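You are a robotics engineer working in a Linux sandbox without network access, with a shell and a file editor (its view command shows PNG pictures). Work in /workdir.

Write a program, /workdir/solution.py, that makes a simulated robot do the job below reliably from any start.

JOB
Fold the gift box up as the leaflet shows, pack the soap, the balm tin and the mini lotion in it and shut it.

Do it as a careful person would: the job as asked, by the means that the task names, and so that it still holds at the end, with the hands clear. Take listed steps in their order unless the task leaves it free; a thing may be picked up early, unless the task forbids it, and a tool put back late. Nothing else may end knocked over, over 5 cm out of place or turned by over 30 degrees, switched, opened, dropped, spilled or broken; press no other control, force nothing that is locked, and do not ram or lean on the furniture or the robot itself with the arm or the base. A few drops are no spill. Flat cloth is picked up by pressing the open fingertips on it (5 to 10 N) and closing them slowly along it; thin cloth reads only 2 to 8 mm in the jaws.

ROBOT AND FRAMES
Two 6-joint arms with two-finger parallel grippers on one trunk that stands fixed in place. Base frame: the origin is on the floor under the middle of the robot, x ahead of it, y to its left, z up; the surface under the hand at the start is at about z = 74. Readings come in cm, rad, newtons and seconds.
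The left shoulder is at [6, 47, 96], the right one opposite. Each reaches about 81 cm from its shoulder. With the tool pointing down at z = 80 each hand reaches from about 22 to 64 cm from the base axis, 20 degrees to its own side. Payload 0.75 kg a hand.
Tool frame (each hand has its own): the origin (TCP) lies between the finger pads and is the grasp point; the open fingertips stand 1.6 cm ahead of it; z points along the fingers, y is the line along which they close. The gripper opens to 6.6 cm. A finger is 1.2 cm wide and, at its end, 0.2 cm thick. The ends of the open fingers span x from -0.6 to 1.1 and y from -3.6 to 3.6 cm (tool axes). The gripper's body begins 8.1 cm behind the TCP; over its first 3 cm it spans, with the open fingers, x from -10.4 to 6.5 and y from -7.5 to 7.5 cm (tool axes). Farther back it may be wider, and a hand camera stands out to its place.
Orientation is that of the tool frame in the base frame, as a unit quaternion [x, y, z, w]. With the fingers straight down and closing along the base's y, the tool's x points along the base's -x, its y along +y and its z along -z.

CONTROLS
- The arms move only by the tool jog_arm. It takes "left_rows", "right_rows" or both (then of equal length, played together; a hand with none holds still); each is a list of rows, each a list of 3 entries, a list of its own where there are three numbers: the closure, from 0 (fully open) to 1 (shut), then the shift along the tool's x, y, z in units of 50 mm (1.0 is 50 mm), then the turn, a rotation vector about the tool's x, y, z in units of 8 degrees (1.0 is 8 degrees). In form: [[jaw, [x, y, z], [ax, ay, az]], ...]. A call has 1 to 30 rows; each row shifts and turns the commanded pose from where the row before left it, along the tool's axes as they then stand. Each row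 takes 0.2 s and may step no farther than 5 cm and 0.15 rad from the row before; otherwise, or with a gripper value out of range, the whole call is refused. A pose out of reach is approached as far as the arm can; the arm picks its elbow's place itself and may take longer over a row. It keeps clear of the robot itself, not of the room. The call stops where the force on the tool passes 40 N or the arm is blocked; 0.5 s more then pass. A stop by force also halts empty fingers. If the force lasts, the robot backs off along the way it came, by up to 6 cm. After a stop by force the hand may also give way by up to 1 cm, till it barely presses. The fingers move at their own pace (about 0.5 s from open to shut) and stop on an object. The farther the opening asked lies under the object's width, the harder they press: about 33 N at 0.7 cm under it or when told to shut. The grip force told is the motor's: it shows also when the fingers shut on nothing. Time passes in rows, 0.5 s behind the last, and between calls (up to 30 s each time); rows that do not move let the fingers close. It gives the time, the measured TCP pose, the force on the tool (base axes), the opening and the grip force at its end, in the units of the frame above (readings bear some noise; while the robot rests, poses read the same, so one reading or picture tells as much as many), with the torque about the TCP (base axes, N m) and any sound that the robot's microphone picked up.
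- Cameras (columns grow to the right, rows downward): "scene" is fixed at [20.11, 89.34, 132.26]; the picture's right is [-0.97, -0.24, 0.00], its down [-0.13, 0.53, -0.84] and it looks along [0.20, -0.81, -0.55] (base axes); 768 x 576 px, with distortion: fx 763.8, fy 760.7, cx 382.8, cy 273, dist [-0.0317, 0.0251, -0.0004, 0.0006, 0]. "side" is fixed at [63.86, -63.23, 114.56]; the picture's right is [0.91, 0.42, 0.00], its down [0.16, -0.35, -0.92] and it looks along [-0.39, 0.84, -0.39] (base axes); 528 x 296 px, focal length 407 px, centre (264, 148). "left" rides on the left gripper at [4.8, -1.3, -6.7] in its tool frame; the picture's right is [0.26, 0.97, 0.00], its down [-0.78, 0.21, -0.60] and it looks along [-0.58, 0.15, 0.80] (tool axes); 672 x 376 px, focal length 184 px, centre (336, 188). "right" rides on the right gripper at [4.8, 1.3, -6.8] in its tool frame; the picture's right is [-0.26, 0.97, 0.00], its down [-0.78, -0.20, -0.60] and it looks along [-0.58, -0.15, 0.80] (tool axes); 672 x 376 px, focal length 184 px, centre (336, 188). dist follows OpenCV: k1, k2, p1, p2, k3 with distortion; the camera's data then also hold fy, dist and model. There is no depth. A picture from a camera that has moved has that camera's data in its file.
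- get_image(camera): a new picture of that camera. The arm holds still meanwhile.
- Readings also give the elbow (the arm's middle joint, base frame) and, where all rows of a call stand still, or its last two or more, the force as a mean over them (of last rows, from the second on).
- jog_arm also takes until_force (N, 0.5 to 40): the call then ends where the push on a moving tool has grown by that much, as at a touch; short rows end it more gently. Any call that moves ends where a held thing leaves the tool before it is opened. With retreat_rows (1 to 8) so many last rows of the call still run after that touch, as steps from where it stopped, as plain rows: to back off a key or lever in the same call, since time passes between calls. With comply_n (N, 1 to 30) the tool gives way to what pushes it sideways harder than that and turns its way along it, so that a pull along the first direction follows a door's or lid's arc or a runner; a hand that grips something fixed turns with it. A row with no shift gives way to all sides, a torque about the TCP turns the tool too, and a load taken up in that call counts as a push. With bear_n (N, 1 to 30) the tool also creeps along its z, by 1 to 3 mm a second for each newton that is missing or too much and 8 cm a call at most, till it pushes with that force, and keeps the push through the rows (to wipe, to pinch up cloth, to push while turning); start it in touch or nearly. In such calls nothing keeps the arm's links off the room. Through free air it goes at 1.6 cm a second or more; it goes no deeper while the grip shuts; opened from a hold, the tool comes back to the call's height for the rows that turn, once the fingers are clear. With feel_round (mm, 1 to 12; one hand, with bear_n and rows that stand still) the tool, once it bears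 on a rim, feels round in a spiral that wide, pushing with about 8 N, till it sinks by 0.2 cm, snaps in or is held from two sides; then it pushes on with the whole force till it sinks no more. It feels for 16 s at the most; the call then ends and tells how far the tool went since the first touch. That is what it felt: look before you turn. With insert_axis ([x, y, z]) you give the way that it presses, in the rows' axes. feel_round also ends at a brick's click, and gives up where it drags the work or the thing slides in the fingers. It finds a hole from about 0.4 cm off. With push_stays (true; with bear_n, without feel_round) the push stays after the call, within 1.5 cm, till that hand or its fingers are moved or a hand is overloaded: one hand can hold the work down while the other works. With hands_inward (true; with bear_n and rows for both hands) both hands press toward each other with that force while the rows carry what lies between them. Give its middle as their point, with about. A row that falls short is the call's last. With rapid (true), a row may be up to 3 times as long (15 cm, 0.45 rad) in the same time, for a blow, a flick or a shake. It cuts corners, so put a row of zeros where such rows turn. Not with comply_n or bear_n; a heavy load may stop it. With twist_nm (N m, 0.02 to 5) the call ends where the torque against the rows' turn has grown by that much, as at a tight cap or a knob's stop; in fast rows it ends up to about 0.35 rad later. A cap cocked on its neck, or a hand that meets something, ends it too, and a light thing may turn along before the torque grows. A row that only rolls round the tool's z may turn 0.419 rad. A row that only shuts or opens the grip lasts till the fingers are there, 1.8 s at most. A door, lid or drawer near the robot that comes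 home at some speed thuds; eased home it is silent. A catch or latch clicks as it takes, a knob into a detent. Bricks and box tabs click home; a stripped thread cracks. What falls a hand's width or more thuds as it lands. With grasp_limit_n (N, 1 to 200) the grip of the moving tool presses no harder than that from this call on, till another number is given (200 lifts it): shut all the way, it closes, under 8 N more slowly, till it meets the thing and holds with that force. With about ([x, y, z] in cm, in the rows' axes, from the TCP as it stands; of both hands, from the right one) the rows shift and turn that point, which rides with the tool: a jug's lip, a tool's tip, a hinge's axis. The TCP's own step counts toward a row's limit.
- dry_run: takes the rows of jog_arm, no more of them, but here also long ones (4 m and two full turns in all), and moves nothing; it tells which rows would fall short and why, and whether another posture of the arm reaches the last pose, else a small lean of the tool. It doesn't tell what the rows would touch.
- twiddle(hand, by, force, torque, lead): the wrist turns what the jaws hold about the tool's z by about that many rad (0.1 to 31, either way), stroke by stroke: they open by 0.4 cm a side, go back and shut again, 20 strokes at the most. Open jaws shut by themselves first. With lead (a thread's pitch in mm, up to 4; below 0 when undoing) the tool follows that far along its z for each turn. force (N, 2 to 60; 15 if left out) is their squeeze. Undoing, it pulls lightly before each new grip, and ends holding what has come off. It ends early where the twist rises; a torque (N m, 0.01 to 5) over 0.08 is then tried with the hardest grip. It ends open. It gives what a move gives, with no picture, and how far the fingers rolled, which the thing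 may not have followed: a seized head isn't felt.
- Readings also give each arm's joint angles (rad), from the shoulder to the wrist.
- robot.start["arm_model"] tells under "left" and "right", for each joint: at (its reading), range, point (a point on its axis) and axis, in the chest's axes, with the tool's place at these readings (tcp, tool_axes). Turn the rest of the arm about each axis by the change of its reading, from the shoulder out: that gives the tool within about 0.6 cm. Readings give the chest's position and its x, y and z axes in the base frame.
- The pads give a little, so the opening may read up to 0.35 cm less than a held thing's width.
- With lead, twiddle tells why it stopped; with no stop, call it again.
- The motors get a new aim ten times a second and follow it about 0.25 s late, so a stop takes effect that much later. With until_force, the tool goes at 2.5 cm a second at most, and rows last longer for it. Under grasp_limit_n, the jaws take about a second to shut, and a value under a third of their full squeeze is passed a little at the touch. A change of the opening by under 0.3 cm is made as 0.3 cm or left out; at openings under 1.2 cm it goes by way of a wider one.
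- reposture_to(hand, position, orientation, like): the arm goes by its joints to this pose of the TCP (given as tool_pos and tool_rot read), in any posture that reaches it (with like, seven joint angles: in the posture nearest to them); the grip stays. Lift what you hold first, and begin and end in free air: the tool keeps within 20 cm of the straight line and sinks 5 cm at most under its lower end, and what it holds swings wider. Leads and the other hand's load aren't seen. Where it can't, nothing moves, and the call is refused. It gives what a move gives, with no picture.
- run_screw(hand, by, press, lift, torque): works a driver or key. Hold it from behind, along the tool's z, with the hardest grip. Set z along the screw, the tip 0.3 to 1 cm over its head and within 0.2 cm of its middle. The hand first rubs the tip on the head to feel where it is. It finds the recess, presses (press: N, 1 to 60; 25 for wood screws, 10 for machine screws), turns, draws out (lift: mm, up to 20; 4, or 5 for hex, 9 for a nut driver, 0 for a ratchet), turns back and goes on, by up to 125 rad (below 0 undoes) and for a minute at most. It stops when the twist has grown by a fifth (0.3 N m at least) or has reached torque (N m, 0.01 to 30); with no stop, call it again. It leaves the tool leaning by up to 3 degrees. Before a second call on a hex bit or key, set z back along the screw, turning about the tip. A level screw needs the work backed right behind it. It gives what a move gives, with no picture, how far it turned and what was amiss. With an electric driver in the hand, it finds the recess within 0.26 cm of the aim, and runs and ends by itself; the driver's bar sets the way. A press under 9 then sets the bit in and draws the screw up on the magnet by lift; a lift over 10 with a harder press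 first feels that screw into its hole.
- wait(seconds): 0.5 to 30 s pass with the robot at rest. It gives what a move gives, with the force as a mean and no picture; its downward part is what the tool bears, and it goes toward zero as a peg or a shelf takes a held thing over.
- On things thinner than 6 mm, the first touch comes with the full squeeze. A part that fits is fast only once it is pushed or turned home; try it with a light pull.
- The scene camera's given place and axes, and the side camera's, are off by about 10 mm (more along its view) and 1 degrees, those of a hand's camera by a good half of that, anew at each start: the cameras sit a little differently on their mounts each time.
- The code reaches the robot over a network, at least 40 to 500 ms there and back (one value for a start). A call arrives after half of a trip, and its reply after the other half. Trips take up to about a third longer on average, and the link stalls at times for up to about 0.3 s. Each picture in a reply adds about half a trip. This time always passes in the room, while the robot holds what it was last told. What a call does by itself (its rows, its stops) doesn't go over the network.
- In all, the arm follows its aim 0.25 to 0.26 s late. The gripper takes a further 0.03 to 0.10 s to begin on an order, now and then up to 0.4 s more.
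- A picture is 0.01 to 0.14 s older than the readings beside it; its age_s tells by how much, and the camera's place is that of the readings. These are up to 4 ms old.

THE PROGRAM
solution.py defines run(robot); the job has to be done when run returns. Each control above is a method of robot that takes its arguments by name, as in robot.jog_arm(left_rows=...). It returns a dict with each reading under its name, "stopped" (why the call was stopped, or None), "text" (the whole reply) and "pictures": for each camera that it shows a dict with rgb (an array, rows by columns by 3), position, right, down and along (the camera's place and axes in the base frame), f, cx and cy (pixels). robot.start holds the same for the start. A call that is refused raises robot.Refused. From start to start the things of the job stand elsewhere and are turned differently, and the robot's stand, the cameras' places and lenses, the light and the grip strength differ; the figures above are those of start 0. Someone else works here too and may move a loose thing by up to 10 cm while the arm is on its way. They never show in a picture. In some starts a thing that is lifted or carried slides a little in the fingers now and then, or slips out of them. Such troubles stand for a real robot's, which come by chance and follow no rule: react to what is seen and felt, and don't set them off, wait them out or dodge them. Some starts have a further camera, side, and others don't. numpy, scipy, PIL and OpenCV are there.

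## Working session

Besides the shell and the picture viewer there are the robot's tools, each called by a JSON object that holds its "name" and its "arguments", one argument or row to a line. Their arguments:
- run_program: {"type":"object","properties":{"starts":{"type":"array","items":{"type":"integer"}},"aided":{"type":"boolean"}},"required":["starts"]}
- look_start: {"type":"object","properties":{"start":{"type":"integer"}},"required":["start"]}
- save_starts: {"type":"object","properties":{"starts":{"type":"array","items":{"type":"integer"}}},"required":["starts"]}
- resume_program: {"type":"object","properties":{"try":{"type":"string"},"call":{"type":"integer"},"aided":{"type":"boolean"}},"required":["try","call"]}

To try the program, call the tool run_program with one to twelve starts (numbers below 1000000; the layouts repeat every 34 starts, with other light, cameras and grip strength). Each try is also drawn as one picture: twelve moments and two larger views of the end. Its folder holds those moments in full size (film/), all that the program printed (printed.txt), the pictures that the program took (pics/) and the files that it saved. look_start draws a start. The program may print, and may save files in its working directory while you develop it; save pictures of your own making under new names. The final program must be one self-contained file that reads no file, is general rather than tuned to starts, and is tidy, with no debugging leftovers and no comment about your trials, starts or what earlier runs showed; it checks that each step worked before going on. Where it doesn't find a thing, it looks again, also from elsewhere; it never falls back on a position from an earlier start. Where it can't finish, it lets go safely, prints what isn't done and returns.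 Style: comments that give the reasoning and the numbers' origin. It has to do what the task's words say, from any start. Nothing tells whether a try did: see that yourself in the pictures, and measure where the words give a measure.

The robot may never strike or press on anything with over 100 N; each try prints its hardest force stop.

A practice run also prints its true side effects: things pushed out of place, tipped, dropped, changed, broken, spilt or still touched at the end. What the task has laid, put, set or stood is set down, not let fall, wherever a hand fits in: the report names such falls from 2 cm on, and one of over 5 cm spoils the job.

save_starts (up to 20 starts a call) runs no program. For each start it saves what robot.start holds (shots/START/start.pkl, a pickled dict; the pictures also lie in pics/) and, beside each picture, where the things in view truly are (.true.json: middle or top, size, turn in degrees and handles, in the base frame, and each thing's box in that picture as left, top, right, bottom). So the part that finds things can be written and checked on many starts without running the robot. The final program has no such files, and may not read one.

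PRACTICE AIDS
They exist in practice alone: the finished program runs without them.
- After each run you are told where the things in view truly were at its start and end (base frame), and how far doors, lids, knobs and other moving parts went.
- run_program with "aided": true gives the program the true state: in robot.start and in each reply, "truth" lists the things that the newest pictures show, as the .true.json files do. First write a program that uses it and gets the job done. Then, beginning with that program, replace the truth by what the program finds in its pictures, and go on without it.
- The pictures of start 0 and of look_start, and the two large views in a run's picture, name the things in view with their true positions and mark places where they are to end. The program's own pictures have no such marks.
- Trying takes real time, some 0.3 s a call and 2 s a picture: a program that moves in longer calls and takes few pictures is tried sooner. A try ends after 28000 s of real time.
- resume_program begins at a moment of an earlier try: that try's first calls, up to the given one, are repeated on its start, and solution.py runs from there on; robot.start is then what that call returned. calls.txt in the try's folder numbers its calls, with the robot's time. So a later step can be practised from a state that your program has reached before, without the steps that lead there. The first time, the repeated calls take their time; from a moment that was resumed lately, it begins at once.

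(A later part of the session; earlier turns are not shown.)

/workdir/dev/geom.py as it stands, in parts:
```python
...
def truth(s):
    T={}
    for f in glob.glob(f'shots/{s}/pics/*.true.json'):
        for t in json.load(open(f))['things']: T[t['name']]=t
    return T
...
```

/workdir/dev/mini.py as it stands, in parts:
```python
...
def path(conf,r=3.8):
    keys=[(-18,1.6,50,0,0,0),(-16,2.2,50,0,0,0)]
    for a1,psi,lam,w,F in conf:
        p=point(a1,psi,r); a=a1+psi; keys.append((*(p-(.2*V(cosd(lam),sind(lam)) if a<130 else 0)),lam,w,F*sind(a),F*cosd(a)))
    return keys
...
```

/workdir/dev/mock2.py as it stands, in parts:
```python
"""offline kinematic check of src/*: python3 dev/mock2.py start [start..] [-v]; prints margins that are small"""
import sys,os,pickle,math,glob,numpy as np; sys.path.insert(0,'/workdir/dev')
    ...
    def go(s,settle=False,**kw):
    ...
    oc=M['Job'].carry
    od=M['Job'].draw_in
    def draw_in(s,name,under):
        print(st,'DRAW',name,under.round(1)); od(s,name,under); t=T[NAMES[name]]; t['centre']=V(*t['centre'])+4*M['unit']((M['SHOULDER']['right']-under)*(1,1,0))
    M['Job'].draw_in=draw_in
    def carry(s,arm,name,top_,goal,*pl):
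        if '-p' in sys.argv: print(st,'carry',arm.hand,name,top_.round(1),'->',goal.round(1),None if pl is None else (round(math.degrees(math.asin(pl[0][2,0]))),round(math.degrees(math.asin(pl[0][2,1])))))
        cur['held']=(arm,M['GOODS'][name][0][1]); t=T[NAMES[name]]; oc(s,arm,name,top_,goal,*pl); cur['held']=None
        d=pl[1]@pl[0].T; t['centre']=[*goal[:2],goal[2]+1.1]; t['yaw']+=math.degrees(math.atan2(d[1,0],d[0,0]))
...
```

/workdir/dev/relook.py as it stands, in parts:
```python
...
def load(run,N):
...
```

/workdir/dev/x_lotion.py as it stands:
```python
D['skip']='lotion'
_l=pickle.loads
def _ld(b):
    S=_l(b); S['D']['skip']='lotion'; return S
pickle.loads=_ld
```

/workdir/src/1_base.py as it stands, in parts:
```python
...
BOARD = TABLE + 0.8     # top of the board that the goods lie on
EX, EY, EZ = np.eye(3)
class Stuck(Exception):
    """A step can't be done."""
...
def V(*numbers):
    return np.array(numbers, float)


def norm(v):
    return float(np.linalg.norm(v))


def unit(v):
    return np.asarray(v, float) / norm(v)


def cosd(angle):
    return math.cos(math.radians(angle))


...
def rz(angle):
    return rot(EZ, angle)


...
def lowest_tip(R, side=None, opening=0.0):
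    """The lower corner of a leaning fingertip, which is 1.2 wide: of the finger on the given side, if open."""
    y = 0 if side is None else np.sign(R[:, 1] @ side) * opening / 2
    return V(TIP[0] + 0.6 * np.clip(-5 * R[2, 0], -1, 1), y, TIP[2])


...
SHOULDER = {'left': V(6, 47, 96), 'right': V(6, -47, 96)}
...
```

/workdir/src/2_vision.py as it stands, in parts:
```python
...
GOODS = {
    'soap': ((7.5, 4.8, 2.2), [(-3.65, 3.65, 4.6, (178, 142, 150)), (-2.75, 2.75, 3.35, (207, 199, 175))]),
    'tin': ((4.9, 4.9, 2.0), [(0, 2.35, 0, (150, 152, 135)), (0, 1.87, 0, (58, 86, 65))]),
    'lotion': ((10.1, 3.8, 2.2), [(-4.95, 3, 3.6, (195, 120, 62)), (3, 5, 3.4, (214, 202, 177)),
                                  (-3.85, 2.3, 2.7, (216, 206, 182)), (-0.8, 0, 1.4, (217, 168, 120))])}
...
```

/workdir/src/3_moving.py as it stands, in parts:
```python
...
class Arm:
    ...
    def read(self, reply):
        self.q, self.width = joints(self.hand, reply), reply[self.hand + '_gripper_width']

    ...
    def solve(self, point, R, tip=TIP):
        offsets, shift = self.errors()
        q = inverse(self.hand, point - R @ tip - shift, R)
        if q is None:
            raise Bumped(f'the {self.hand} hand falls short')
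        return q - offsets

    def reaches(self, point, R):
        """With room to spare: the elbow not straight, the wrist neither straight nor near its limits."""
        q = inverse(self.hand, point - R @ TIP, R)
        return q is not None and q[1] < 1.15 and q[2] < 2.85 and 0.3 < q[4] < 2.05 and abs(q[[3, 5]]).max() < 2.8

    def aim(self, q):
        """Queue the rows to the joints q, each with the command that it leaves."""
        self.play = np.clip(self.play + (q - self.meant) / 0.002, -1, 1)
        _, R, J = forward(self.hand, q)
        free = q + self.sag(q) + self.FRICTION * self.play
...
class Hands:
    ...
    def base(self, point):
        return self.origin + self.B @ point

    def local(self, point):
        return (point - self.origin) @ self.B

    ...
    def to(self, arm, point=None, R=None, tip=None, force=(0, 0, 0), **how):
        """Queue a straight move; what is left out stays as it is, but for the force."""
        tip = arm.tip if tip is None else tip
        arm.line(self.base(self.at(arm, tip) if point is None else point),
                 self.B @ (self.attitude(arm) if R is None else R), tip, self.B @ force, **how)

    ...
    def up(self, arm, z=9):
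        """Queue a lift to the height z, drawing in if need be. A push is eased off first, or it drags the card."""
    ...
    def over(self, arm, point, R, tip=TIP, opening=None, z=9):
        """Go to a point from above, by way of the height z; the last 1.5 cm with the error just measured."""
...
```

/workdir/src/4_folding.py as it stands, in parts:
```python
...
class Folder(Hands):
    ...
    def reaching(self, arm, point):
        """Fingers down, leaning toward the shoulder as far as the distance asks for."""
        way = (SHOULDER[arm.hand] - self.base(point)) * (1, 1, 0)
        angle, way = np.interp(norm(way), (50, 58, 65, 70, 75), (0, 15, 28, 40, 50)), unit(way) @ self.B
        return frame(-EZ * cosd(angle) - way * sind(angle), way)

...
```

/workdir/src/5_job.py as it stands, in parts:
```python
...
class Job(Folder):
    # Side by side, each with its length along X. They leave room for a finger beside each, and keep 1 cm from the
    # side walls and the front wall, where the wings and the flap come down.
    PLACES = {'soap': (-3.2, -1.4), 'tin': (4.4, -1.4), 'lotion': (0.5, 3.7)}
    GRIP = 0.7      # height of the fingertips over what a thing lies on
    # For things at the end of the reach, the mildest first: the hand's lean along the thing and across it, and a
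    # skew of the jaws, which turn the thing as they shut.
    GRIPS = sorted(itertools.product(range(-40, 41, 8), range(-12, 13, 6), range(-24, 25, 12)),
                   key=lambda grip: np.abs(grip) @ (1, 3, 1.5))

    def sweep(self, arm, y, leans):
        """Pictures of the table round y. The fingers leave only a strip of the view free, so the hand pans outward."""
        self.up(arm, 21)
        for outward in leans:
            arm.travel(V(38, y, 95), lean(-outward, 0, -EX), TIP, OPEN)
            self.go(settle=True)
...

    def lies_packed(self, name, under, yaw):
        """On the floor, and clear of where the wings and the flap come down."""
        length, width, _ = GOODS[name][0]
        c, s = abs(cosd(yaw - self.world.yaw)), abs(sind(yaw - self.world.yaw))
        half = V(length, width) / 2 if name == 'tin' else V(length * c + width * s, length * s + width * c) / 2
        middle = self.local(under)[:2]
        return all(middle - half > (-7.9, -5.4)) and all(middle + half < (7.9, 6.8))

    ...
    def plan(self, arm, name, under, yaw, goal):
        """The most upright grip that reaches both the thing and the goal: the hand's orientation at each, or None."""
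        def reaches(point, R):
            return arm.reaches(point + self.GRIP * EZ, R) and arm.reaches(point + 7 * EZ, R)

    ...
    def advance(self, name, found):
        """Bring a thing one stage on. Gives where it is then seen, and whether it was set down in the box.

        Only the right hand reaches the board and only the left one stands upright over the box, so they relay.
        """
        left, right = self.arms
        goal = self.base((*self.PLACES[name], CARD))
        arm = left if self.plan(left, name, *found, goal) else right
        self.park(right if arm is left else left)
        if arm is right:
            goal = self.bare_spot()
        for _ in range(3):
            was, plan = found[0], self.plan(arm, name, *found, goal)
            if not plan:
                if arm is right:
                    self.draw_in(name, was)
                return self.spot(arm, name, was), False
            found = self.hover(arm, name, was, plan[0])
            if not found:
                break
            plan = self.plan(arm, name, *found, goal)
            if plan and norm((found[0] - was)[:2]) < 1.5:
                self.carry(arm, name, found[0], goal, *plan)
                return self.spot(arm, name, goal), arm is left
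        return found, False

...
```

```bash
cd /workdir; cat > dev/t/cover.py <<'E'
import sys,glob,math,pickle,numpy as np; sys.path.insert(0,'/workdir/dev')
from geom import truth
src=''.join(open(f).read() for f in sorted(glob.glob('/workdir/src/*.py'))); M={}; exec(src,M); globals().update({k:v for k,v in M.items() if k!='__name__'})
NAMES={'soap':'soap','tin':'balm tin','lotion':'mini lotion'}
rows=[]
for st in range(34):
    T=truth(st)
    for n in NAMES:
        t=T[NAMES[n]]; c=V(*t['centre']); yaw=t['yaw']+(0 if t['size'][0]>t['size'][1] else 90)
        d=(c-SHOULDER['right'])[:2]; b=math.degrees(math.atan2(d[1],d[0]))
        rows.append((norm(d),st,n,c[:2],norm((c-SHOULDER['left'])[:2]),(yaw-b+90)%180-90))
rows.sort(key=lambda r:-r[0])
for r in rows[:16]+rows[-5:]: print(f'{r[0]:.1f}',r[1],r[2],r[3],f'left {r[4]:.1f} rel {r[5]:.0f}')
E
python3 dev/t/cover.py; python3 - <<'E'
import pickle
s=pickle.load(open('/workdir/shots/29/start.pkl','rb'))
for j in s['arm_model']['right']['joints'] if isinstance(s['arm_model']['right'],dict) and 'joints' in s['arm_model']['right'] else [s['arm_model']['right']]: print(j)
E
```

```text
{'at': [-0.65973, 0.03089, 0.0, 1.51791, -0.00175, 1.62001, -0.65834], 'range': [[-3.05433, 3.05433], [-1.81514, 1.22173], [0.0, 0.0], [0.03491, 3.10669], [-3.05433, 3.05433], [-1.8326, 2.19911], [-3.05433, 3.05433]], 'point': [[6.0, -47.0, -4.81], [6.0, -47.0, 0.0], [6.0, -47.0, 0.0], [11.44, -51.22, 29.8], [27.23, -63.47, 30.24], [35.13, -69.6, 30.46], [34.9, -69.44, 19.99]], 'axis': [[0.0, 0.0, 1.0], [0.6129, 0.7901, 0.0], [0.0, 0.0, 0.0], [0.6129, 0.7901, 0.0], [0.7899, -0.6128, 0.0219], [0.613, 0.7901, -0.0018], [-0.0226, 0.0153, -0.9996]], 'slides': [False, False, False, False, False, False, False], 'tcp': [34.69, -69.3, 10.49], 'tool_axes':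 [[-0.9998, 0.0021, 0.0218], [0.0024, 0.9999, 0.0152], [-0.0218, 0.0152, -0.9996]]}bash: dev/t/cover.py: Not a directory
python3.13: can't open file '/workdir/dev/t/cover.py': [Errno 20] Not a directory
```

View /workdir/shots/29/pics/000_scene.png

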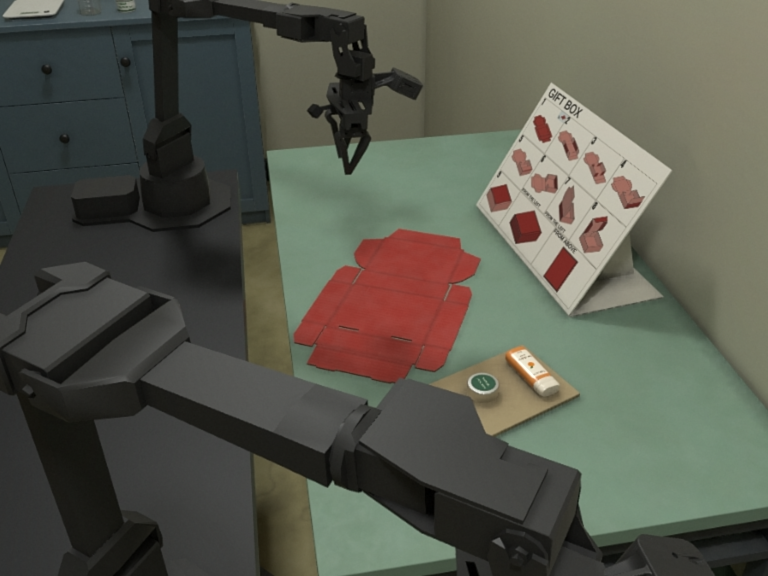

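```bash
cd /workdir; mkdir -p dev/q; cat > dev/q/cover.py <<'E'
import sys,glob,math,pickle,numpy as np; sys.path.insert(0,'/workdir/dev')
from geom import truth
src=''.join(open(f).read() for f in sorted(glob.glob('/workdir/src/*.py'))); M={}; exec(src,M); globals().update({k:v for k,v in M.items() if k!='__name__'})
NAMES={'soap':'soap','tin':'balm tin','lotion':'mini lotion'}
rows=[]
for st in range(34):
    T=truth(st)
    for n in NAMES:
        t=T[NAMES[n]]; c=V(*t['centre']); yaw=t['yaw']+(0 if t['size'][0]>t['size'][1] else 90)
        d=(c-SHOULDER['right'])[:2]; b=math.degrees(math.atan2(d[1],d[0]))
        rows.append((norm(d),st,n,c[:2],norm((c-SHOULDER['left'])[:2]),(yaw-b+90)%180-90))
rows.sort(key=lambda r:-r[0])
for r in rows[:16]+rows[-5:]: print(f'{r[0]:.1f}',r[1],r[2],r[3],f'left {r[4]:.1f} rel {r[5]:.0f}')
E
python3 dev/q/cover.py
```

```text
69.3 29 lotion [61.4 -5.3] left 76.2 rel 69
64.6 19 soap [ 63.6 -17.7] left 86.6 rel -86
63.7 25 soap [ 63.5 -19.7] left 88.1 rel 34
62.7 8 lotion [ 59.2 -13.8] left 80.8 rel 47
62.3 2 soap [49.9 -2.8] left 66.4 rel -73
62.3 28 lotion [ 63.3 -22.6] left 90.2 rel 41
61.3 10 lotion [50.5 -4.8] left 68.3 rel 81
61.3 29 tin [52.8 -7.4] left 71.8 rel -29
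60.6 22 lotion [ 59.3 -18.2] left 84.2 rel 77
60.5 33 lotion [ 58.8 -17.5] left 83.4 rel 67
59.3 9 lotion [46.3 -3.5] left 64.6 rel -16
59.2 6 lotion [ 56.4 -16. ] left 80.7 rel 79
59.1 25 tin [ 55.8 -15.2] left 79.7 rel -80
58.6 31 lotion [ 58.  -19.9] left 84.7 rel 72
58.4 9 soap [ 56.6 -17.8] left 82.2 rel 12
58.1 23 soap [44.6 -3.6] left 63.6 rel -89
37.0 14 lotion [ 32.  -20.7] left 72.5 rel 6
36.0 20 soap [ 32.6 -22.8] left 74.7 rel 81
35.5 4 soap [ 30.2 -21. ] left 72.2 rel 76
34.3 13 soap [ 35.6 -29.6] left 82.1 rel 75
33.0 15 lotion [ 36.1 -33.5] left 85.9 rel -21
```

```bash
cd /workdir; python3 - <<'E'
import re
p='src/5_job.py'; s=open(p).read()
a=s.index('    def draw_in'); b=s.index('    def lies_packed')
s=s[:a]+'''    def turn_lengthwise(self, name, under, yaw):
        """Far out, the hand has to lean, and can then grip only what points toward the shoulder.

        A fingertip pushes the thing's farther end outward; it pivots a fifth of its length short of its middle.
        """
        arm, (length, width, _) = self.right, GOODS[name][0]
        outward, along = unit((under - SHOULDER['right']) * (1, 1, 0)), rz(yaw) @ EX
        along *= np.sign(along @ outward)
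        sense = np.sign(np.cross(along, outward)[2])
        lever = (0.7 * length - 1) * along - (width / 2 + 1) * rz(90 * sense) @ along + 0.8 * EZ
        path = [under - 0.2 * length * along + rz(sense * angle) @ lever for angle in range(0, 51, 10)]
        R = self.reaching(arm, self.local(path[-1]))
        path = [self.local(point) for point in path if arm.reaches(point, self.B @ R)]
        if name == 'tin' or along @ outward > cosd(25) or len(path) < 3:
            raise Stuck(f'the {name} is out of reach')
        self.over(arm, path[0], R, lowest_tip(R), 0)
        for point in path[1:]:
            self.to(arm, point, n=2)
        self.to(arm, path[-2], n=2)
        self.up(arm)
        self.go()

'''+s[b:]
s=s.replace("self.draw_in(name, was)","self.turn_lengthwise(name, *found)")
s=s.replace("range(-24, 25, 12)),","range(-36, 37, 12)),")
open(p,'w').write(s)
p='src/3_moving.py'; s=open(p).read()
a=s.index('    def reaches'); b=s.index('    def aim')
s=s[:a]+'''    def reaches(self, point, R):
        """With room to spare to the ends of the joints' ranges, and with the wrist not straight."""
        try:
            q = self.solve(point, R)
        except Bumped:
            return False
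        return q[1] < 1.18 and q[2] < 2.85 and 0.3 < q[4] < 2.05 and abs(q[[3, 5]]).max() < 2.8

'''+s[b:]
open(p,'w').write(s)
p='dev/mock2.py'; s=open(p).read()
a=s.index("    od=M['Job'].draw_in"); b=s.index("    def carry(s,")
s=s[:a]+'''    od=M['Job'].turn_lengthwise
    def draw_in(s,name,under,yaw):
        print(st,'DRAW',name,under.round(1)); od(s,name,under,yaw); t=T[NAMES[name]]; o=M['unit']((under-M['SHOULDER']['right'])*(1,1,0)); t['centre']=V(*t['centre'])+1.2*o; t['yaw']+=35*np.sign((math.degrees(math.atan2(o[1],o[0]))-yaw+90)%180-90)
    M['Job'].turn_lengthwise=draw_in
'''+s[b:]
open(p,'w').write(s)
E
cat > dev/q/reach.py <<'E'
import sys,glob,math,pickle,numpy as np; sys.path.insert(0,'/workdir/dev')
src=''.join(open(f).read() for f in sorted(glob.glob('/workdir/src/*.py'))); M={}; exec(src,M); globals().update({k:v for k,v in M.items() if k!='__name__'})
class R: start=pickle.load(open('/workdir/shots/29/start.pkl','rb'))
j=Job(R)
import time
for n in GOODS:
  for rel in (0,30,45,60,75,90)[:1 if n=='tin' else 9]:
    out=[]
    for D in range(58,76,1):
        u=SHOULDER['right']*(1,1,0)+rz(35)@V(D,0,BOARD); pl=j.plan(j.right,n,u,35+rel,V(38,0,74))
        if not pl: break
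        out.append(f"{D}:{math.degrees(math.asin(pl[0][2,0])):.0f}/{math.degrees(math.asin(pl[0][2,1])):.0f}/{(math.degrees(math.atan2(pl[0][1,1],pl[0][0,1]))-35-rel)%180-90:.0f}")
    print(n,rel,*out[::-2][::-1])
E
time python3 dev/q/reach.py
```

```text
soap 0 58:0/0/0 60:-8/0/0 62:-8/0/0 64:-16/0/0 66:-24/0/0 68:-24/-6/12 70:-39/-12/-12
soap 30 59:0/0/0 61:-8/0/0 63:-16/0/0 65:-24/0/0 67:-32/0/0 69:-40/0/0 71:40/6/0
soap 45 58:0/0/0 60:-8/0/0 62:-16/0/0 64:-24/0/0 66:-32/0/0 68:-32/0/-12 70:-40/-6/-12
soap 60 59:0/0/0 61:8/0/-0 63:-24/0/0 65:24/6/-0 67:-31/-12/0 69:31/12/-12
soap 75 58:0/0/0 60:-8/0/0 62:-8/-6/0 64:-8/-12/0 66:-23/-12/-12
soap 90 58:0/0/0 60:0/-6/0 62:0/-12/0 64:0/-12/0
tin 0 59:0/0/-5 61:-8/0/-5 63:-16/0/-5 65:-16/0/-5 67:-24/0/-5 69:32/0/25 71:-39/12/-35
lotion 0 59:0/0/0 61:-8/0/0 63:-16/0/0 65:-16/0/0 67:-24/0/0 69:-31/-12/0 71:-39/-12/36
lotion 30 59:0/0/0 61:-8/0/0 63:-16/0/0 65:-24/0/0 67:-32/0/0 69:-40/0/0 71:40/6/0
lotion 45 59:0/0/0 61:-8/0/0 63:-16/0/0 65:-24/0/0 67:-40/0/0 69:-40/0/-12 71:40/0/-24
lotion 60 59:0/0/0 61:8/0/-0 63:-24/0/0 65:24/6/-0 67:-31/-12/0 69:40/0/-24 71:-39/-12/-24
lotion 75 58:0/0/0 60:-8/0/0 62:-8/-6/0 64:-8/-12/0 66:-40/0/-24 68:-40/0/-36 70:31/12/-36
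lotion 90 58:0/0/0 60:0/-6/0 62:0/-12/0 64:0/-12/0 66:-23/-12/-24 68:-31/-12/-36
real	0m3.253s
user	0m3.300s
sys	0m0.092s
```

```bash
cd /workdir; python3 dev/mock2.py 29 19 25 -p --pack; dev/mk runs/052_start29/w327.pkl dev/x_lotion.py stop=shut
```

```text
29 carry right soap [ 45.  -11.5  74.8] -> [36.5  2.5 74. ] (0, 0)
29 carry left soap [36.5  2.5 74. ] -> [36.3 15.3 74.3] (0, 0)
29 carry right tin [52.8 -7.4 74.7] -> [36.5  2.5 74. ] (-8, 0)
29 carry left tin [36.5  2.5 74. ] -> [43.6 17.3 74.3] (0, 0)
29 carry right lotion [61.4 -5.3 74.8] -> [36.5  2.5 74. ] (-40, 0)
29 carry left lotion [36.5  2.5 74. ] -> [38.5 21.2 74.3] (0, 0)
19 pack over:819 hover:1506 {'rext': 1.1} 20/22
19 carry right soap [ 63.6 -17.7  74.8] -> [36.5  2.5 74. ] (8, -12)
19 carry left soap [36.5  2.5 74. ] -> [36.3 15.3 74.3] (0, 0)
19 carry right tin [ 56.1 -22.4  74.7] -> [36.5  2.5 74. ] (0, 0)
19 carry left tin [36.5  2.5 74. ] -> [43.6 17.3 74.3] (0, 0)
19 carry right lotion [ 47.7 -25.2  74.8] -> [36.5  2.5 74. ] (0, 0)
19 carry left lotion [36.5  2.5 74. ] -> [38.5 21.2 74.3] (0, 0)
25 carry right soap [ 63.5 -19.7  74.8] -> [36.5  2.5 74. ] (-16, 0)
25 carry left soap [36.5  2.5 74. ] -> [36.3 15.3 74.3] (0, 0)
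25 pack over:819 hover:1506 {'rext': 1.1} 7/9
25 carry right tin [ 55.8 -15.2  74.7] -> [36.5  2.5 74. ] (0, 0)
25 carry left tin [36.5  2.5 74. ] -> [43.6 17.3 74.3] (0, 0)
25 carry right lotion [49.4 -9.1 74.8] -> [36.5  2.5 74. ] (0, 0)
25 carry left lotion [36.5  2.5 74. ] -> [38.5 21.2 74.3] (0, 0)
```

{"name": "resume_program", "arguments": {
  "try": "052_start29",
  "call": 327,
  "aided": true
}}

```text
start 29: the program ran to its end; ended at 801 s after 38 calls; force stops 0; side effects: none; picture: runs/061_start29/film.png
truly, at the start (base frame, cm): gift box middle [42.0, 16.3, 74.1], turned -28.0 degrees; soap middle [45.0, -11.5, 75.9], turned 117.0 degrees; gift box inside top [42.1, 16.4, 74.3], turned -28.0 degrees; balm tin middle [52.8, -7.4, 75.8], turned 101.0 degrees; mini lotion middle [61.4, -5.3, 75.9], turned -164.0 degrees; gift box left side middle [32.3, 21.5, 74.1], turned to 0.0 degrees (shut 90.0, open 0.0); gift box left back ear middle [36.7, 29.6, 74.1], turned to 0.0 degrees (shut 90.0, open 0.0); gift box left front ear middle [27.8, 13.1, 74.1], turned to -0.0 degrees (shut 90.0, open 0.0); gift box back wall middle [46.4, 24.5, 74.1], turned to -0.0 degrees (shut 90.0, open 0.0); gift box front wall middle [37.6, 8.0, 74.1], turned to -0.0 degrees (shut 90.0, open 0.0); gift box wall top middle [36.3, 5.6, 74.1], turned to -0.0 degrees (shut 90.0, open 0.0); gift box inner wall middle [35.0, 3.3, 74.1], turned to 0.0 degrees (shut 90.0, open 0.0); gift box right side middle [51.8, 11.0, 74.1], turned to 0.0 degrees (shut 90.0, open 0.0); gift box left lid wing middle [41.9, 37.2, 74.1], turned to 0.0 degrees (shut 90.0, open 0.0); gift box lid middle [50.6, 32.2, 74.1], turned to -0.0 degrees (shut 90.0,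 open 0.0); gift box right back ear middle [56.1, 19.2, 74.1], turned to 0.0 degrees (shut 90.0, open 0.0)
truly, at the end (base frame, cm): gift box middle [38.9, 17.4, 74.1], turned 13.0 degrees; soap middle [35.8, 15.1, 75.4], turned -170.0 degrees; gift box inside top [38.8, 17.6, 74.3], turned 13.0 degrees; balm tin middle [43.3, 17.7, 75.3], turned -161.0 degrees; mini lotion middle [38.8, 21.4, 75.4], turned -76.0 degrees; gift box wall top middle [40.4, 11.0, 79.0], turned to 78.9 degrees (shut 90.0, open 0.0); gift box right back ear middle [43.2, 25.3, 76.6], turned to 87.3 degrees (shut 90.0, open 0.0); gift box left back ear middle [31.5, 22.7, 76.6], turned to 85.7 degrees (shut 90.0, open 0.0); gift box lid middle [35.4, 32.4, 81.5], turned to 0.0 degrees (shut 90.0, open 0.0); gift box back wall middle [36.9, 25.9, 75.7], turned to 41.1 degrees (shut 90.0, open 0.0); gift box inner wall middle [40.3, 11.4, 76.7], turned to 100.0 degrees (shut 90.0, open 0.0); gift box right lid wing middle [43.7, 33.3, 83.1], turned to 87.3 degrees (shut 90.0, open 0.0); gift box right side middle [47.4, 19.4, 76.6], turned to 88.7 degrees (shut 90.0, open 0.0); gift box left lid wing middle [27.5, 29.6, 83.1], turned to 85.9 degrees (shut 90.0, open 0.0); gift box left side middle [30.4, 15.4, 76.6], turned to 88.7 degrees (shut 90.0, open 0.0); gift box front wall middle [40.5, 10.7, 76.6], turned to 89.5 degrees (shut 90.0, open 0.0)
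truly, parts that move: gift box left side turns from 90 (shut) to 0 (open) degrees: 0 at the start, 0 to 88.7 on the way, 88.7 at the end; gift box left back ear turns from 90 (shut) to 0 (open) degrees: 0 at the start, 0 to 85.7 on the way, 85.7 at the end; gift box left front ear turns from 90 (shut) to 0 (open) degrees: -0 at the start, -0 to 89.6 on the way, 89.6 at the end; gift box back wall turns from 90 (shut) to 0 (open) degrees: -0 at the start, -0 to 41.2 on the way, 41.1 at the end; gift box front wall turns from 90 (shut) to 0 (open) degrees: -0 at the start, -0 to 89.5 on the way, 89.5 at the end; gift box wall top turns from 90 (shut) to 0 (open) degrees: -0 at the start, -0 to 78.9 on the way, 78.9 at the end; gift box inner wall turns from 90 (shut) to 0 (open) degrees: 0 at the start, 0 to 100.1 on the way, 100 at the end; gift box right side turns from 90 (shut) to 0 (open) degrees: 0 at the start, 0 to 88.7 on the way, 88.7 at the end
finished
```

```bash
cd /workdir; dev/ls runs/061_start29 | cut -c1-200
```

```text
== #327 t=735 pack
-- #327 t=735 pack lotion
#329 sweep<locate r -8.0,-24.3,20.8 e -0.1,-0.3,-0.1 F -2,-4,-1 | -0.2,-0.2,-0.8 bw=41 f=59  
#330 FIND lotion right span 26 z 74.8 61.2,-5.3,74.8 yaw 284 | 61.7,-5.5,75.9 yaw -164.0 T0
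#333 sweep<bare_spot r -6.4,-18.2,21.2 e -0.1,0.1,0.3 F -7,-5,-2 | -0.2,-0.2,-0.8 bw=41 f=59  
#335 sweep<bare_spot r -6.1,-18.1,20.9 e 0.2,0.1,-0.1 F 5,4,-0 | -0.2,-0.2,-0.8 bw=41 f=59  
#339 FIND lotion right span 1.2 z 74.8 none | 61.7,-5.5,75.9 yaw -164.0 T0
#339 FIND lotion right span 12 z 74.8 61.6,-5.1,74.8 yaw 286 | 61.7,-5.5,75.9 yaw -164.0 T0
#342 carry<advance r 16.0,-27.3,2.4 e 0.4,0.0,0.4 F -4,-0,4 w3.59 | -0.2,-0.2,-0.8 bw=41 f=59  
#343 lift_to<carry r -12.1,-11.8,4.8 e 0.3,0.2,-0.2 F 3,3,-3 w3.56 | -0.3,-0.1,-1.8 bw=41 f=59  
#346 set_down<carry r -12.5,-12.0,1.4 e -0.0,0.0,0.2 F -1,-1,4 w3.54 | -0.3,-0.1,-1.8 bw=41 f=59  
#347 set_down<carry r -12.9,-12.3,9.5 e -0.5,-0.3,-0.5 F -0,-1,-3 w4.44 | -0.3,-0.1,-1.8 bw=41 f=59  
#348 FIND lotion right span 1.2 z 74.0 none | 30.1,2.6,75.1 yaw -155.0 T0
#348 FIND lotion right span 12 z 74.8 none | 30.1,2.6,75.1 yaw -155.0 T0
#348 FIND lotion right span 12 z 74.0 30.0,2.7,74.0 yaw 296 | 30.1,2.6,75.1 yaw -155.0 T0
#352 FIND lotion left span 1.2 z 74.0 30.0,2.7,74.0 yaw 294 | 30.1,2.6,75.1 yaw -155.0 T0
#355 carry<advance l -13.0,-11.6,0.6 e -0.1,0.0,-0.1 F -0,-1,4 w3.59 | -0.3,-0.1,-1.8 bw=41 f=59?  
#356 lift_to<carry l 0.2,3.6,6.7 e -0.3,-0.1,-0.2 F 2,-3,-2 w3.59 | -0.3,-0.1,-1.8 bw=41 f=59?  
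#361 set_down<carry l 0.5,3.8,0.9 e 0.0,0.1,-0.1 F 1,-0,1 w3.59 | -0.1,-0.2,-0.4 bw=41 f=59?  
#362 set_down<carry l 0.5,3.8,10.0 e 0.0,0.1,-0.0 F -1,1,-2 w4.49 | -0.1,-0.2,-0.4 bw=41 f=59?  
#363 FIND lotion left span 1.2 z 74.3 39.0,21.2,74.3 yaw 14 | 39.1,21.2,75.4 yaw -76.0 T0
#364 pack<run l 0.2,2.1,14.1 e 0.2,0.1,0.1 F -0,-0,-2 | -0.1,-0.2,-0.4 bw=41 f=59?  
#365 FIND soap left span 8 z 74.3 36.0,15.0,74.3 yaw 8 | 36.1,14.9,75.4 yaw -170.0 T0
#365 FIND tin left span 8 z 74.3 43.5,17.6,74.3 yaw -8 | 43.6,17.5,75.3 yaw -161.0 T0
#365 FIND lotion left span 8 z 74.3 39.0,21.1,74.3 yaw 14 | 39.1,21.2,75.4 yaw -76.0 T0
FINISHED t=800 -0.1,-0.2,-0.4 bw=41 f=59? wt=79
```

```bash
cd /workdir; cat dev/x_lotion.py > dev/x_nudge.py; echo "Job.GRIPS=[g for g in Job.GRIPS if abs(g[2])<=12]" >> dev/x_nudge.py; dev/mk runs/052_start29/w327.pkl dev/x_nudge.py stop=shut
```

```text
(no output)
```

{"name": "resume_program", "arguments": {
  "try": "052_start29",
  "call": 327,
  "aided": true
}}

```text
start 29: the program ran to its end; ended at 754 s after 13 calls; force stops 0; side effects: none; picture: runs/062_start29/film.png
truly, at the start (base frame, cm): gift box middle [42.0, 16.3, 74.1], turned -28.0 degrees; soap middle [45.0, -11.5, 75.9], turned 117.0 degrees; gift box inside top [42.1, 16.4, 74.3], turned -28.0 degrees; balm tin middle [52.8, -7.4, 75.8], turned 101.0 degrees; mini lotion middle [61.4, -5.3, 75.9], turned -164.0 degrees; gift box left side middle [32.3, 21.5, 74.1], turned to 0.0 degrees (shut 90.0, open 0.0); gift box left back ear middle [36.7, 29.6, 74.1], turned to 0.0 degrees (shut 90.0, open 0.0); gift box left front ear middle [27.8, 13.1, 74.1], turned to -0.0 degrees (shut 90.0, open 0.0); gift box back wall middle [46.4, 24.5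, 74.1], turned to -0.0 degrees (shut 90.0, open 0.0); gift box front wall middle [37.6, 8.0, 74.1], turned to -0.0 degrees (shut 90.0, open 0.0); gift box wall top middle [36.3, 5.6, 74.1], turned to -0.0 degrees (shut 90.0, open 0.0); gift box inner wall middle [35.0, 3.3, 74.1], turned to 0.0 degrees (shut 90.0, open 0.0); gift box right side middle [51.8, 11.0, 74.1], turned to 0.0 degrees (shut 90.0, open 0.0); gift box left lid wing middle [41.9, 37.2, 74.1], turned to 0.0 degrees (shut 90.0, open 0.0); gift box lid middle [50.6, 32.2, 74.1], turned to -0.0 degrees (shut 90.0, open 0.0); gift box right back ear middle [56.1, 19.2, 74.1], turned to 0.0 degrees (shut 90.0, open 0.0)
truly, at the end (base frame, cm): gift box middle [39.0, 17.3, 74.1], turned 14.0 degrees; soap middle [36.0, 15.3, 75.4], turned -166.0 degrees; gift box inside top [39.0, 17.4, 74.3], turned 14.0 degrees; balm tin middle [43.4, 17.6, 75.3], turned -160.0 degrees; mini lotion middle [61.4, -5.3, 75.9], turned -164.0 degrees; gift box lid flap middle [34.1, 36.4, 87.7], turned to 58.9 degrees (shut 90.0, open 0.0); gift box lid middle [35.2, 32.1, 81.5], turned to 0.1 degrees (shut 90.0, open 0.0); gift box left lid wing middle [27.4, 29.1, 83.1], turned to 85.9 degrees (shut 90.0, open 0.0); gift box right lid wing middle [43.5, 33.2, 83.1], turned to 87.3 degrees (shut 90.0, open 0.0); gift box wall top middle [40.7, 10.9, 79.0], turned to 78.9 degrees (shut 90.0, open 0.0); gift box front wall middle [40.8, 10.5, 76.6], turned to 89.5 degrees (shut 90.0, open 0.0); gift box inner wall middle [40.6, 11.2, 76.7], turned to 100.1 degrees (shut 90.0, open 0.0); gift box left side middle [30.6, 15.1, 76.6], turned to 88.7 degrees (shut 90.0, open 0.0); parts board middle [53.2, -8.4, 74.4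], turned 111.0 degrees; gift box back wall middle [36.9, 25.7, 75.7], turned to 41.2 degrees (shut 90.0, open 0.0); gift box left back ear middle [31.5, 22.3, 76.6], turned to 85.7 degrees (shut 90.0, open 0.0)
truly, parts that move: gift box left side turns from 90 (shut) to 0 (open) degrees: 0 at the start, 0 to 88.7 on the way, 88.7 at the end; gift box left back ear turns from 90 (shut) to 0 (open) degrees: 0 at the start, 0 to 85.7 on the way, 85.7 at the end; gift box left front ear turns from 90 (shut) to 0 (open) degrees: -0 at the start, -0 to -0 on the way, -0 at the end; gift box back wall turns from 90 (shut) to 0 (open) degrees: -0 at the start, -0 to 41.2 on the way, 41.2 at the end; gift box front wall turns from 90 (shut) to 0 (open) degrees: -0 at the start, -0 to 89.5 on the way, 89.5 at the end; gift box wall top turns from 90 (shut) to 0 (open) degrees: -0 at the start, -0 to 78.9 on the way, 78.9 at the end; gift box inner wall turns from 90 (shut) to 0 (open) degrees: 0 at the start, 0 to 100.1 on the way, 100.1 at the end; gift box right side turns from 90 (shut) to 0 (open) degrees: 0 at the start, 0 to 88.7 on the way, 88.7 at the end
stopped at pack the lotion is out of reach
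```

```bash
cd /workdir; dev/ls $(dev/L) | cut -c1-200
```

```text
== #327 t=735 pack
-- #327 t=735 pack lotion
#329 sweep<locate r -8.0,-24.3,20.8 e -0.1,-0.2,-0.2 F -3,-3,-0 | -0.2,-0.2,-0.8 bw=41 f=59  
#330 FIND lotion right span 26 z 74.8 61.2,-5.4,74.8 yaw 284 | 61.7,-5.5,75.9 yaw -164.0 T0
#333 sweep<bare_spot r -6.4,-18.3,21.2 e -0.0,-0.0,0.2 F -7,-5,-2 | -0.2,-0.2,-0.8 bw=41 f=59  
#335 sweep<bare_spot r -6.1,-18.1,20.9 e 0.2,0.1,-0.1 F 5,4,-0 | -0.2,-0.2,-0.8 bw=41 f=59  
STOPPED pack Stuck('the lotion is out of reach') ['_pg:1839', 'pack_good:1605', 'advance:1589', 'turn_lengthwise:1452']
#337 let_go<run l -1.8,23.9,23.9 e -0.1,-0.1,0.0 F -2,0,0 | -0.2,-0.2,-0.8 bw=41 f=59  
#338 let_go<run l -1.8,23.9,23.9 e -0.1,-0.1,0.0 F -2,1,-1 | -0.2,-0.2,-0.8 bw=41 f=59  
#339 let_go<run r -6.1,-18.3,21.0 e -0.0,-0.1,0.1 F -2,-2,-1 | -0.2,-0.2,-0.8 bw=41 f=59  
#340 let_go<run r -6.1,-18.3,21.0 e -0.0,-0.1,0.1 F -1,-1,-0 | -0.2,-0.2,-0.8 bw=41 f=59  
```

```bash
cd /workdir; python3 - <<'E'
p='src/5_job.py'; s=open(p).read()
a=s.index('        path = [under - 0.2'); b=s.index('        self.up(arm)\n        self.go()\n\n    def lies_packed')
s=s[:a]+'''        path = [self.local(under - 0.2 * length * along + rz(sense * angle) @ lever) for angle in range(0, 51, 10)]
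        path = [(point, R) for point in path for R in [self.reaching(arm, point)]
                if arm.reaches(self.base(point), self.B @ R)]
        if name == 'tin' or along @ outward > cosd(25) or len(path) < 3:
            raise Stuck(f'the {name} is out of reach')
        self.over(arm, *path[0], lowest_tip(path[0][1]), 0)
        for pose in (*path[1:], path[-2]):
            self.to(arm, *pose, n=2)
'''+s[b:]
open(p,'w').write(s)
E
dev/mk runs/052_start29/w327.pkl dev/x_nudge.py stop=shut
```

```text
(no output)
```

{"name": "resume_program", "arguments": {
  "try": "052_start29",
  "call": 327,
  "aided": true
}}

```text
start 29: the program ran to its end; ended at 869 s after 75 calls; force stops 0; side effects: none; picture: runs/063_start29/film.png
truly, at the start (base frame, cm): gift box middle [42.0, 16.3, 74.1], turned -28.0 degrees; soap middle [45.0, -11.5, 75.9], turned 117.0 degrees; gift box inside top [42.1, 16.4, 74.3], turned -28.0 degrees; balm tin middle [52.8, -7.4, 75.8], turned 101.0 degrees; mini lotion middle [61.4, -5.3, 75.9], turned -164.0 degrees; gift box left side middle [32.3, 21.5, 74.1], turned to 0.0 degrees (shut 90.0, open 0.0); gift box left back ear middle [36.7, 29.6, 74.1], turned to 0.0 degrees (shut 90.0, open 0.0); gift box left front ear middle [27.8, 13.1, 74.1], turned to -0.0 degrees (shut 90.0, open 0.0); gift box back wall middle [46.4, 24.5, 74.1], turned to -0.0 degrees (shut 90.0, open 0.0); gift box front wall middle [37.6, 8.0, 74.1], turned to -0.0 degrees (shut 90.0, open 0.0); gift box wall top middle [36.3, 5.6, 74.1], turned to -0.0 degrees (shut 90.0, open 0.0); gift box inner wall middle [35.0, 3.3, 74.1], turned to 0.0 degrees (shut 90.0, open 0.0); gift box right side middle [51.8, 11.0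, 74.1], turned to 0.0 degrees (shut 90.0, open 0.0); gift box left lid wing middle [41.9, 37.2, 74.1], turned to 0.0 degrees (shut 90.0, open 0.0); gift box lid middle [50.6, 32.2, 74.1], turned to -0.0 degrees (shut 90.0, open 0.0); gift box right back ear middle [56.1, 19.2, 74.1], turned to 0.0 degrees (shut 90.0, open 0.0)
truly, at the end (base frame, cm): gift box middle [39.0, 17.3, 74.1], turned 14.0 degrees; soap middle [36.0, 14.8, 75.4], turned -170.0 degrees; gift box inside top [39.0, 17.5, 74.3], turned 14.0 degrees; balm tin middle [43.4, 17.6, 75.3], turned -160.0 degrees; mini lotion middle [38.7, 21.1, 75.4], turned -75.0 degrees; gift box wall top middle [40.6, 10.9, 79.0], turned to 78.9 degrees (shut 90.0, open 0.0); gift box right back ear middle [43.2, 25.3, 76.6], turned to 87.3 degrees (shut 90.0, open 0.0); gift box left back ear middle [31.5, 22.4, 76.6], turned to 85.7 degrees (shut 90.0, open 0.0); gift box lid middle [35.3, 32.2, 81.5], turned to 0.0 degrees (shut 90.0, open 0.0); gift box back wall middle [36.9, 25.8, 75.7], turned to 41.2 degrees (shut 90.0, open 0.0); gift box inner wall middle [40.5, 11.3, 76.7], turned to 100.0 degrees (shut 90.0, open 0.0); gift box right side middle [47.4, 19.4, 76.6], turned to 88.7 degrees (shut 90.0, open 0.0); gift box right lid wing middle [43.6, 33.3, 83.1], turned to 87.3 degrees (shut 90.0, open 0.0); gift box front wall middle [40.7, 10.6, 76.6], turned to 89.5 degrees (shut 90.0, open 0.0); gift box left side middle [30.6, 15.2, 76.6], turned to 88.7 degrees (shut 90.0, open 0.0); gift box left lid wing middle [27.5, 29.3, 83.1], turned to 85.9 degrees (shut 90.0, open 0.0)
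truly, parts that move: gift box left side turns from 90 (shut) to 0 (open) degrees: 0 at the start, 0 to 88.7 on the way, 88.7 at the end; gift box left back ear turns from 90 (shut) to 0 (open) degrees: 0 at the start, 0 to 85.7 on the way, 85.7 at the end; gift box left front ear turns from 90 (shut) to 0 (open) degrees: -0 at the start, -0 to 89.6 on the way, 89.6 at the end; gift box back wall turns from 90 (shut) to 0 (open) degrees: -0 at the start, -0 to 41.2 on the way, 41.2 at the end; gift box front wall turns from 90 (shut) to 0 (open) degrees: -0 at the start, -0 to 89.5 on the way, 89.5 at the end; gift box wall top turns from 90 (shut) to 0 (open) degrees: -0 at the start, -0 to 78.9 on the way, 78.9 at the end; gift box inner wall turns from 90 (shut) to 0 (open) degrees: 0 at the start, 0 to 100.1 on the way, 100 at the end; gift box right side turns from 90 (shut) to 0 (open) degrees: 0 at the start, 0 to 88.7 on the way, 88.7 at the end
finished
```

```bash
cd /workdir; dev/ls $(dev/L) | cut -c1-200
```

```text
== #327 t=735 pack
-- #327 t=735 pack lotion
#329 sweep<locate r -8.0,-24.3,20.9 e -0.1,-0.2,-0.1 F -2,-4,-1 | -0.2,-0.2,-0.8 bw=41 f=59  
#330 FIND lotion right span 26 z 74.8 61.2,-5.4,74.8 yaw 284 | 61.7,-5.5,75.9 yaw -164.0 T0
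#333 sweep<bare_spot r -6.4,-18.1,21.2 e -0.0,0.2,0.2 F -7,-4,-2 | -0.2,-0.2,-0.8 bw=41 f=59  
#335 sweep<bare_spot r -6.2,-18.3,20.9 e 0.1,-0.0,-0.1 F 6,5,-1 | -0.2,-0.2,-0.8 bw=41 f=59  
#339 turn_lengthwise<advance r 16.0,-22.5,8.7 e -0.2,0.1,-0.3 F -0,-1,-2 w0.00 | -0.2,-0.2,-0.8 bw=41 f=59  
#340 FIND lotion right span 1.2 z 74.8 none | 62.7,-5.6,75.9 yaw 178.0 T0
#340 FIND lotion right span 12 z 74.8 62.5,-5.2,74.8 yaw 268 | 62.7,-5.6,75.9 yaw 178.0 T0
#343 sweep<bare_spot r -6.5,-18.1,21.5 e -0.2,0.2,0.5 F -1,-2,-1 | -0.2,-0.2,-0.8 bw=41 f=59  
#345 sweep<bare_spot r -6.3,-18.2,20.7 e 0.1,0.1,-0.3 F 5,5,0 | -0.2,-0.2,-0.8 bw=41 f=59  
#349 FIND lotion right span 1.2 z 74.8 none | 62.7,-5.6,75.9 yaw 178.0 T0
#349 FIND lotion right span 12 z 74.8 none | 62.7,-5.6,75.9 yaw 178.0 T0
#349 FIND lotion right span 12 z 74.0 none | 62.7,-5.6,75.9 yaw 178.0 T0
#351 sweep<locate r -7.7,-23.6,21.1 e 0.2,0.5,0.1 F 4,3,1 | -0.2,-0.2,-0.8 bw=41 f=59  
#352 FIND lotion right span 26 z 74.8 62.1,-5.3,74.8 yaw 268 | 62.7,-5.6,75.9 yaw 178.0 T0
#355 sweep<bare_spot r -6.4,-18.3,21.1 e -0.0,-0.0,0.1 F -6,-5,-2 | -0.2,-0.2,-0.8 bw=41 f=59  
#357 sweep<bare_spot r -6.2,-18.3,20.9 e 0.2,-0.0,-0.1 F 5,5,-0 | -0.2,-0.2,-0.8 bw=41 f=59  
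#361 FIND lotion right span 1.2 z 74.8 none | 62.7,-5.6,75.9 yaw 178.0 T0
#361 FIND lotion right span 12 z 74.8 none | 62.7,-5.6,75.9 yaw 178.0 T0
#361 FIND lotion right span 12 z 74.0 none | 62.7,-5.6,75.9 yaw 178.0 T0
#363 sweep<locate r -7.5,-23.6,21.2 e 0.4,0.5,0.2 F 4,3,-0 | -0.2,-0.2,-0.8 bw=41 f=59  
#364 FIND lotion right span 26 z 74.8 62.2,-5.3,74.8 yaw 268 | 62.7,-5.6,75.9 yaw 178.0 T0
#367 sweep<bare_spot r -6.5,-18.2,21.2 e -0.2,0.1,0.2 F -6,-6,-2 | -0.2,-0.2,-0.8 bw=41 f=59  
#369 sweep<bare_spot r -6.1,-18.3,21.0 e 0.2,-0.0,0.0 F 5,5,0 | -0.2,-0.2,-0.8 bw=41 f=59  
#373 FIND lotion right span 1.2 z 74.8 none | 62.7,-5.6,75.9 yaw 178.0 T0
#373 FIND lotion right span 12 z 74.8 62.7,-5.0,74.8 yaw 267 | 62.7,-5.6,75.9 yaw 178.0 T0
#376 carry<advance r 17.0,-27.2,2.3 e 0.2,0.3,0.3 F 2,1,2 w3.66 | -0.2,-0.2,-0.8 bw=41 f=59  
#377 lift_to<carry r -12.5,-11.5,4.7 e -0.0,0.5,-0.3 F 3,2,-2 w3.63 | -0.2,-0.2,-0.8 bw=41 f=59  
#380 set_down<carry r -12.4,-12.1,1.3 e 0.1,-0.1,0.0 F -3,-3,6 w3.63 | -0.2,-0.2,-0.8 bw=41 f=59  
#381 set_down<carry r -12.7,-12.2,9.5 e -0.3,-0.2,-0.5 F -1,-0,-2 w4.53 | -0.2,-0.2,-0.8 bw=41 f=59  
#382 FIND lotion right span 1.2 z 74.0 none | 30.5,2.0,75.1 yaw -161.0 T0
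#382 FIND lotion right span 12 z 74.8 none | 30.5,2.0,75.1 yaw -161.0 T0
#382 FIND lotion right span 12 z 74.0 29.9,3.6,74.0 yaw 108 | 30.5,2.0,75.1 yaw -161.0 T0
#386 FIND lotion left span 1.2 z 74.0 30.4,2.1,74.0 yaw 290 | 30.5,2.0,75.1 yaw -161.0 T0
#389 FIND lotion left span 1.2 z 74.0 30.4,2.0,74.0 yaw 288 | 30.5,2.0,75.1 yaw -161.0 T0
#392 carry<advance l -12.7,-12.4,0.7 e -0.0,0.1,-0.0 F -0,1,5 w3.59 | -0.2,-0.2,-0.8 bw=41 f=59?  
#393 lift_to<carry l 0.4,3.6,6.8 e -0.1,-0.1,-0.1 F 3,-4,-2 w3.59 | -0.2,-0.2,-0.8 bw=41 f=59?  
#398 set_down<carry l 0.5,3.6,1.0 e 0.0,-0.1,0.1 F -1,2,5 w3.59 | -0.1,-0.1,-0.2 bw=41 f=59?  
#399 set_down<carry l 0.6,3.6,10.1 e 0.1,-0.1,0.1 F -0,0,-1 w4.49 | -0.1,-0.1,-0.2 bw=41 f=59?  
#400 FIND lotion left span 1.2 z 74.3 38.9,20.9,74.3 yaw 14 | 39.0,20.9,75.4 yaw -75.0 T0
#401 pack<run l 0.2,2.1,14.2 e 0.2,0.1,0.2 F 1,1,-2 | -0.1,-0.1,-0.2 bw=41 f=59?  
#402 FIND soap left span 8 z 74.3 36.3,14.7,74.3 yaw 10 | 36.3,14.6,75.4 yaw -170.0 T0
#402 FIND tin left span 8 z 74.3 43.6,17.4,74.3 yaw -8 | 43.7,17.4,75.3 yaw -160.0 T0
#402 FIND lotion left span 8 z 74.3 38.9,20.7,74.3 yaw 14 | 39.0,20.9,75.4 yaw -75.0 T0
FINISHED t=868 -0.1,-0.1,-0.2 bw=41 f=59? wt=79
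```

```bash
cd /workdir; cat dev/gtest.py; python3 - <<'E'
import pickle,numpy as np,cv2
ims=[pickle.load(open(f'/workdir/runs/063_start29/g{n}.pkl','rb'))['cam']['rgb'] for n in (349,382)]
cv2.imwrite('/workdir/pics/t.png',np.vstack(ims)[...,::-1])
E
```

```text
"""scores of the goods' matcher on the start pictures: true match vs best false one"""
import sys,pickle,time; sys.path.insert(0,'/workdir/dev')
from relook import *
from geom import truth
NAMES={'soap':'soap','tin':'balm tin','lotion':'mini lotion'}
rows=[]
for st in range(int(sys.argv[1]),34,int(sys.argv[2])):
    S=pickle.load(open(f'shots/{st}/start.pkl','rb')); T=truth(st)
    for eye in ('scene','right','left'):
        cam=camera(S['pictures'][eye]); out=f'{st} {eye:5s}'
        for n in GOODS:
            t=V(*T[NAMES[n]]['centre']); h=GOODS[n][0][2]; t0=time.time()
            _,top,yaw=match(cam,n,V(44,-6,BOARD+h),30,.3,range(0,SYMMETRY[n],10)); sc,top,yaw=match(cam,n,top,.6,.1,yaw+np.arange(-7.5,8,1.5))
            out+=f' {n} {sc:.2f}{"+" if norm((top-t)[:2])<4 else "-"}'
        print(out,f'{time.time()-t0:.1f}s',flush=True)
```

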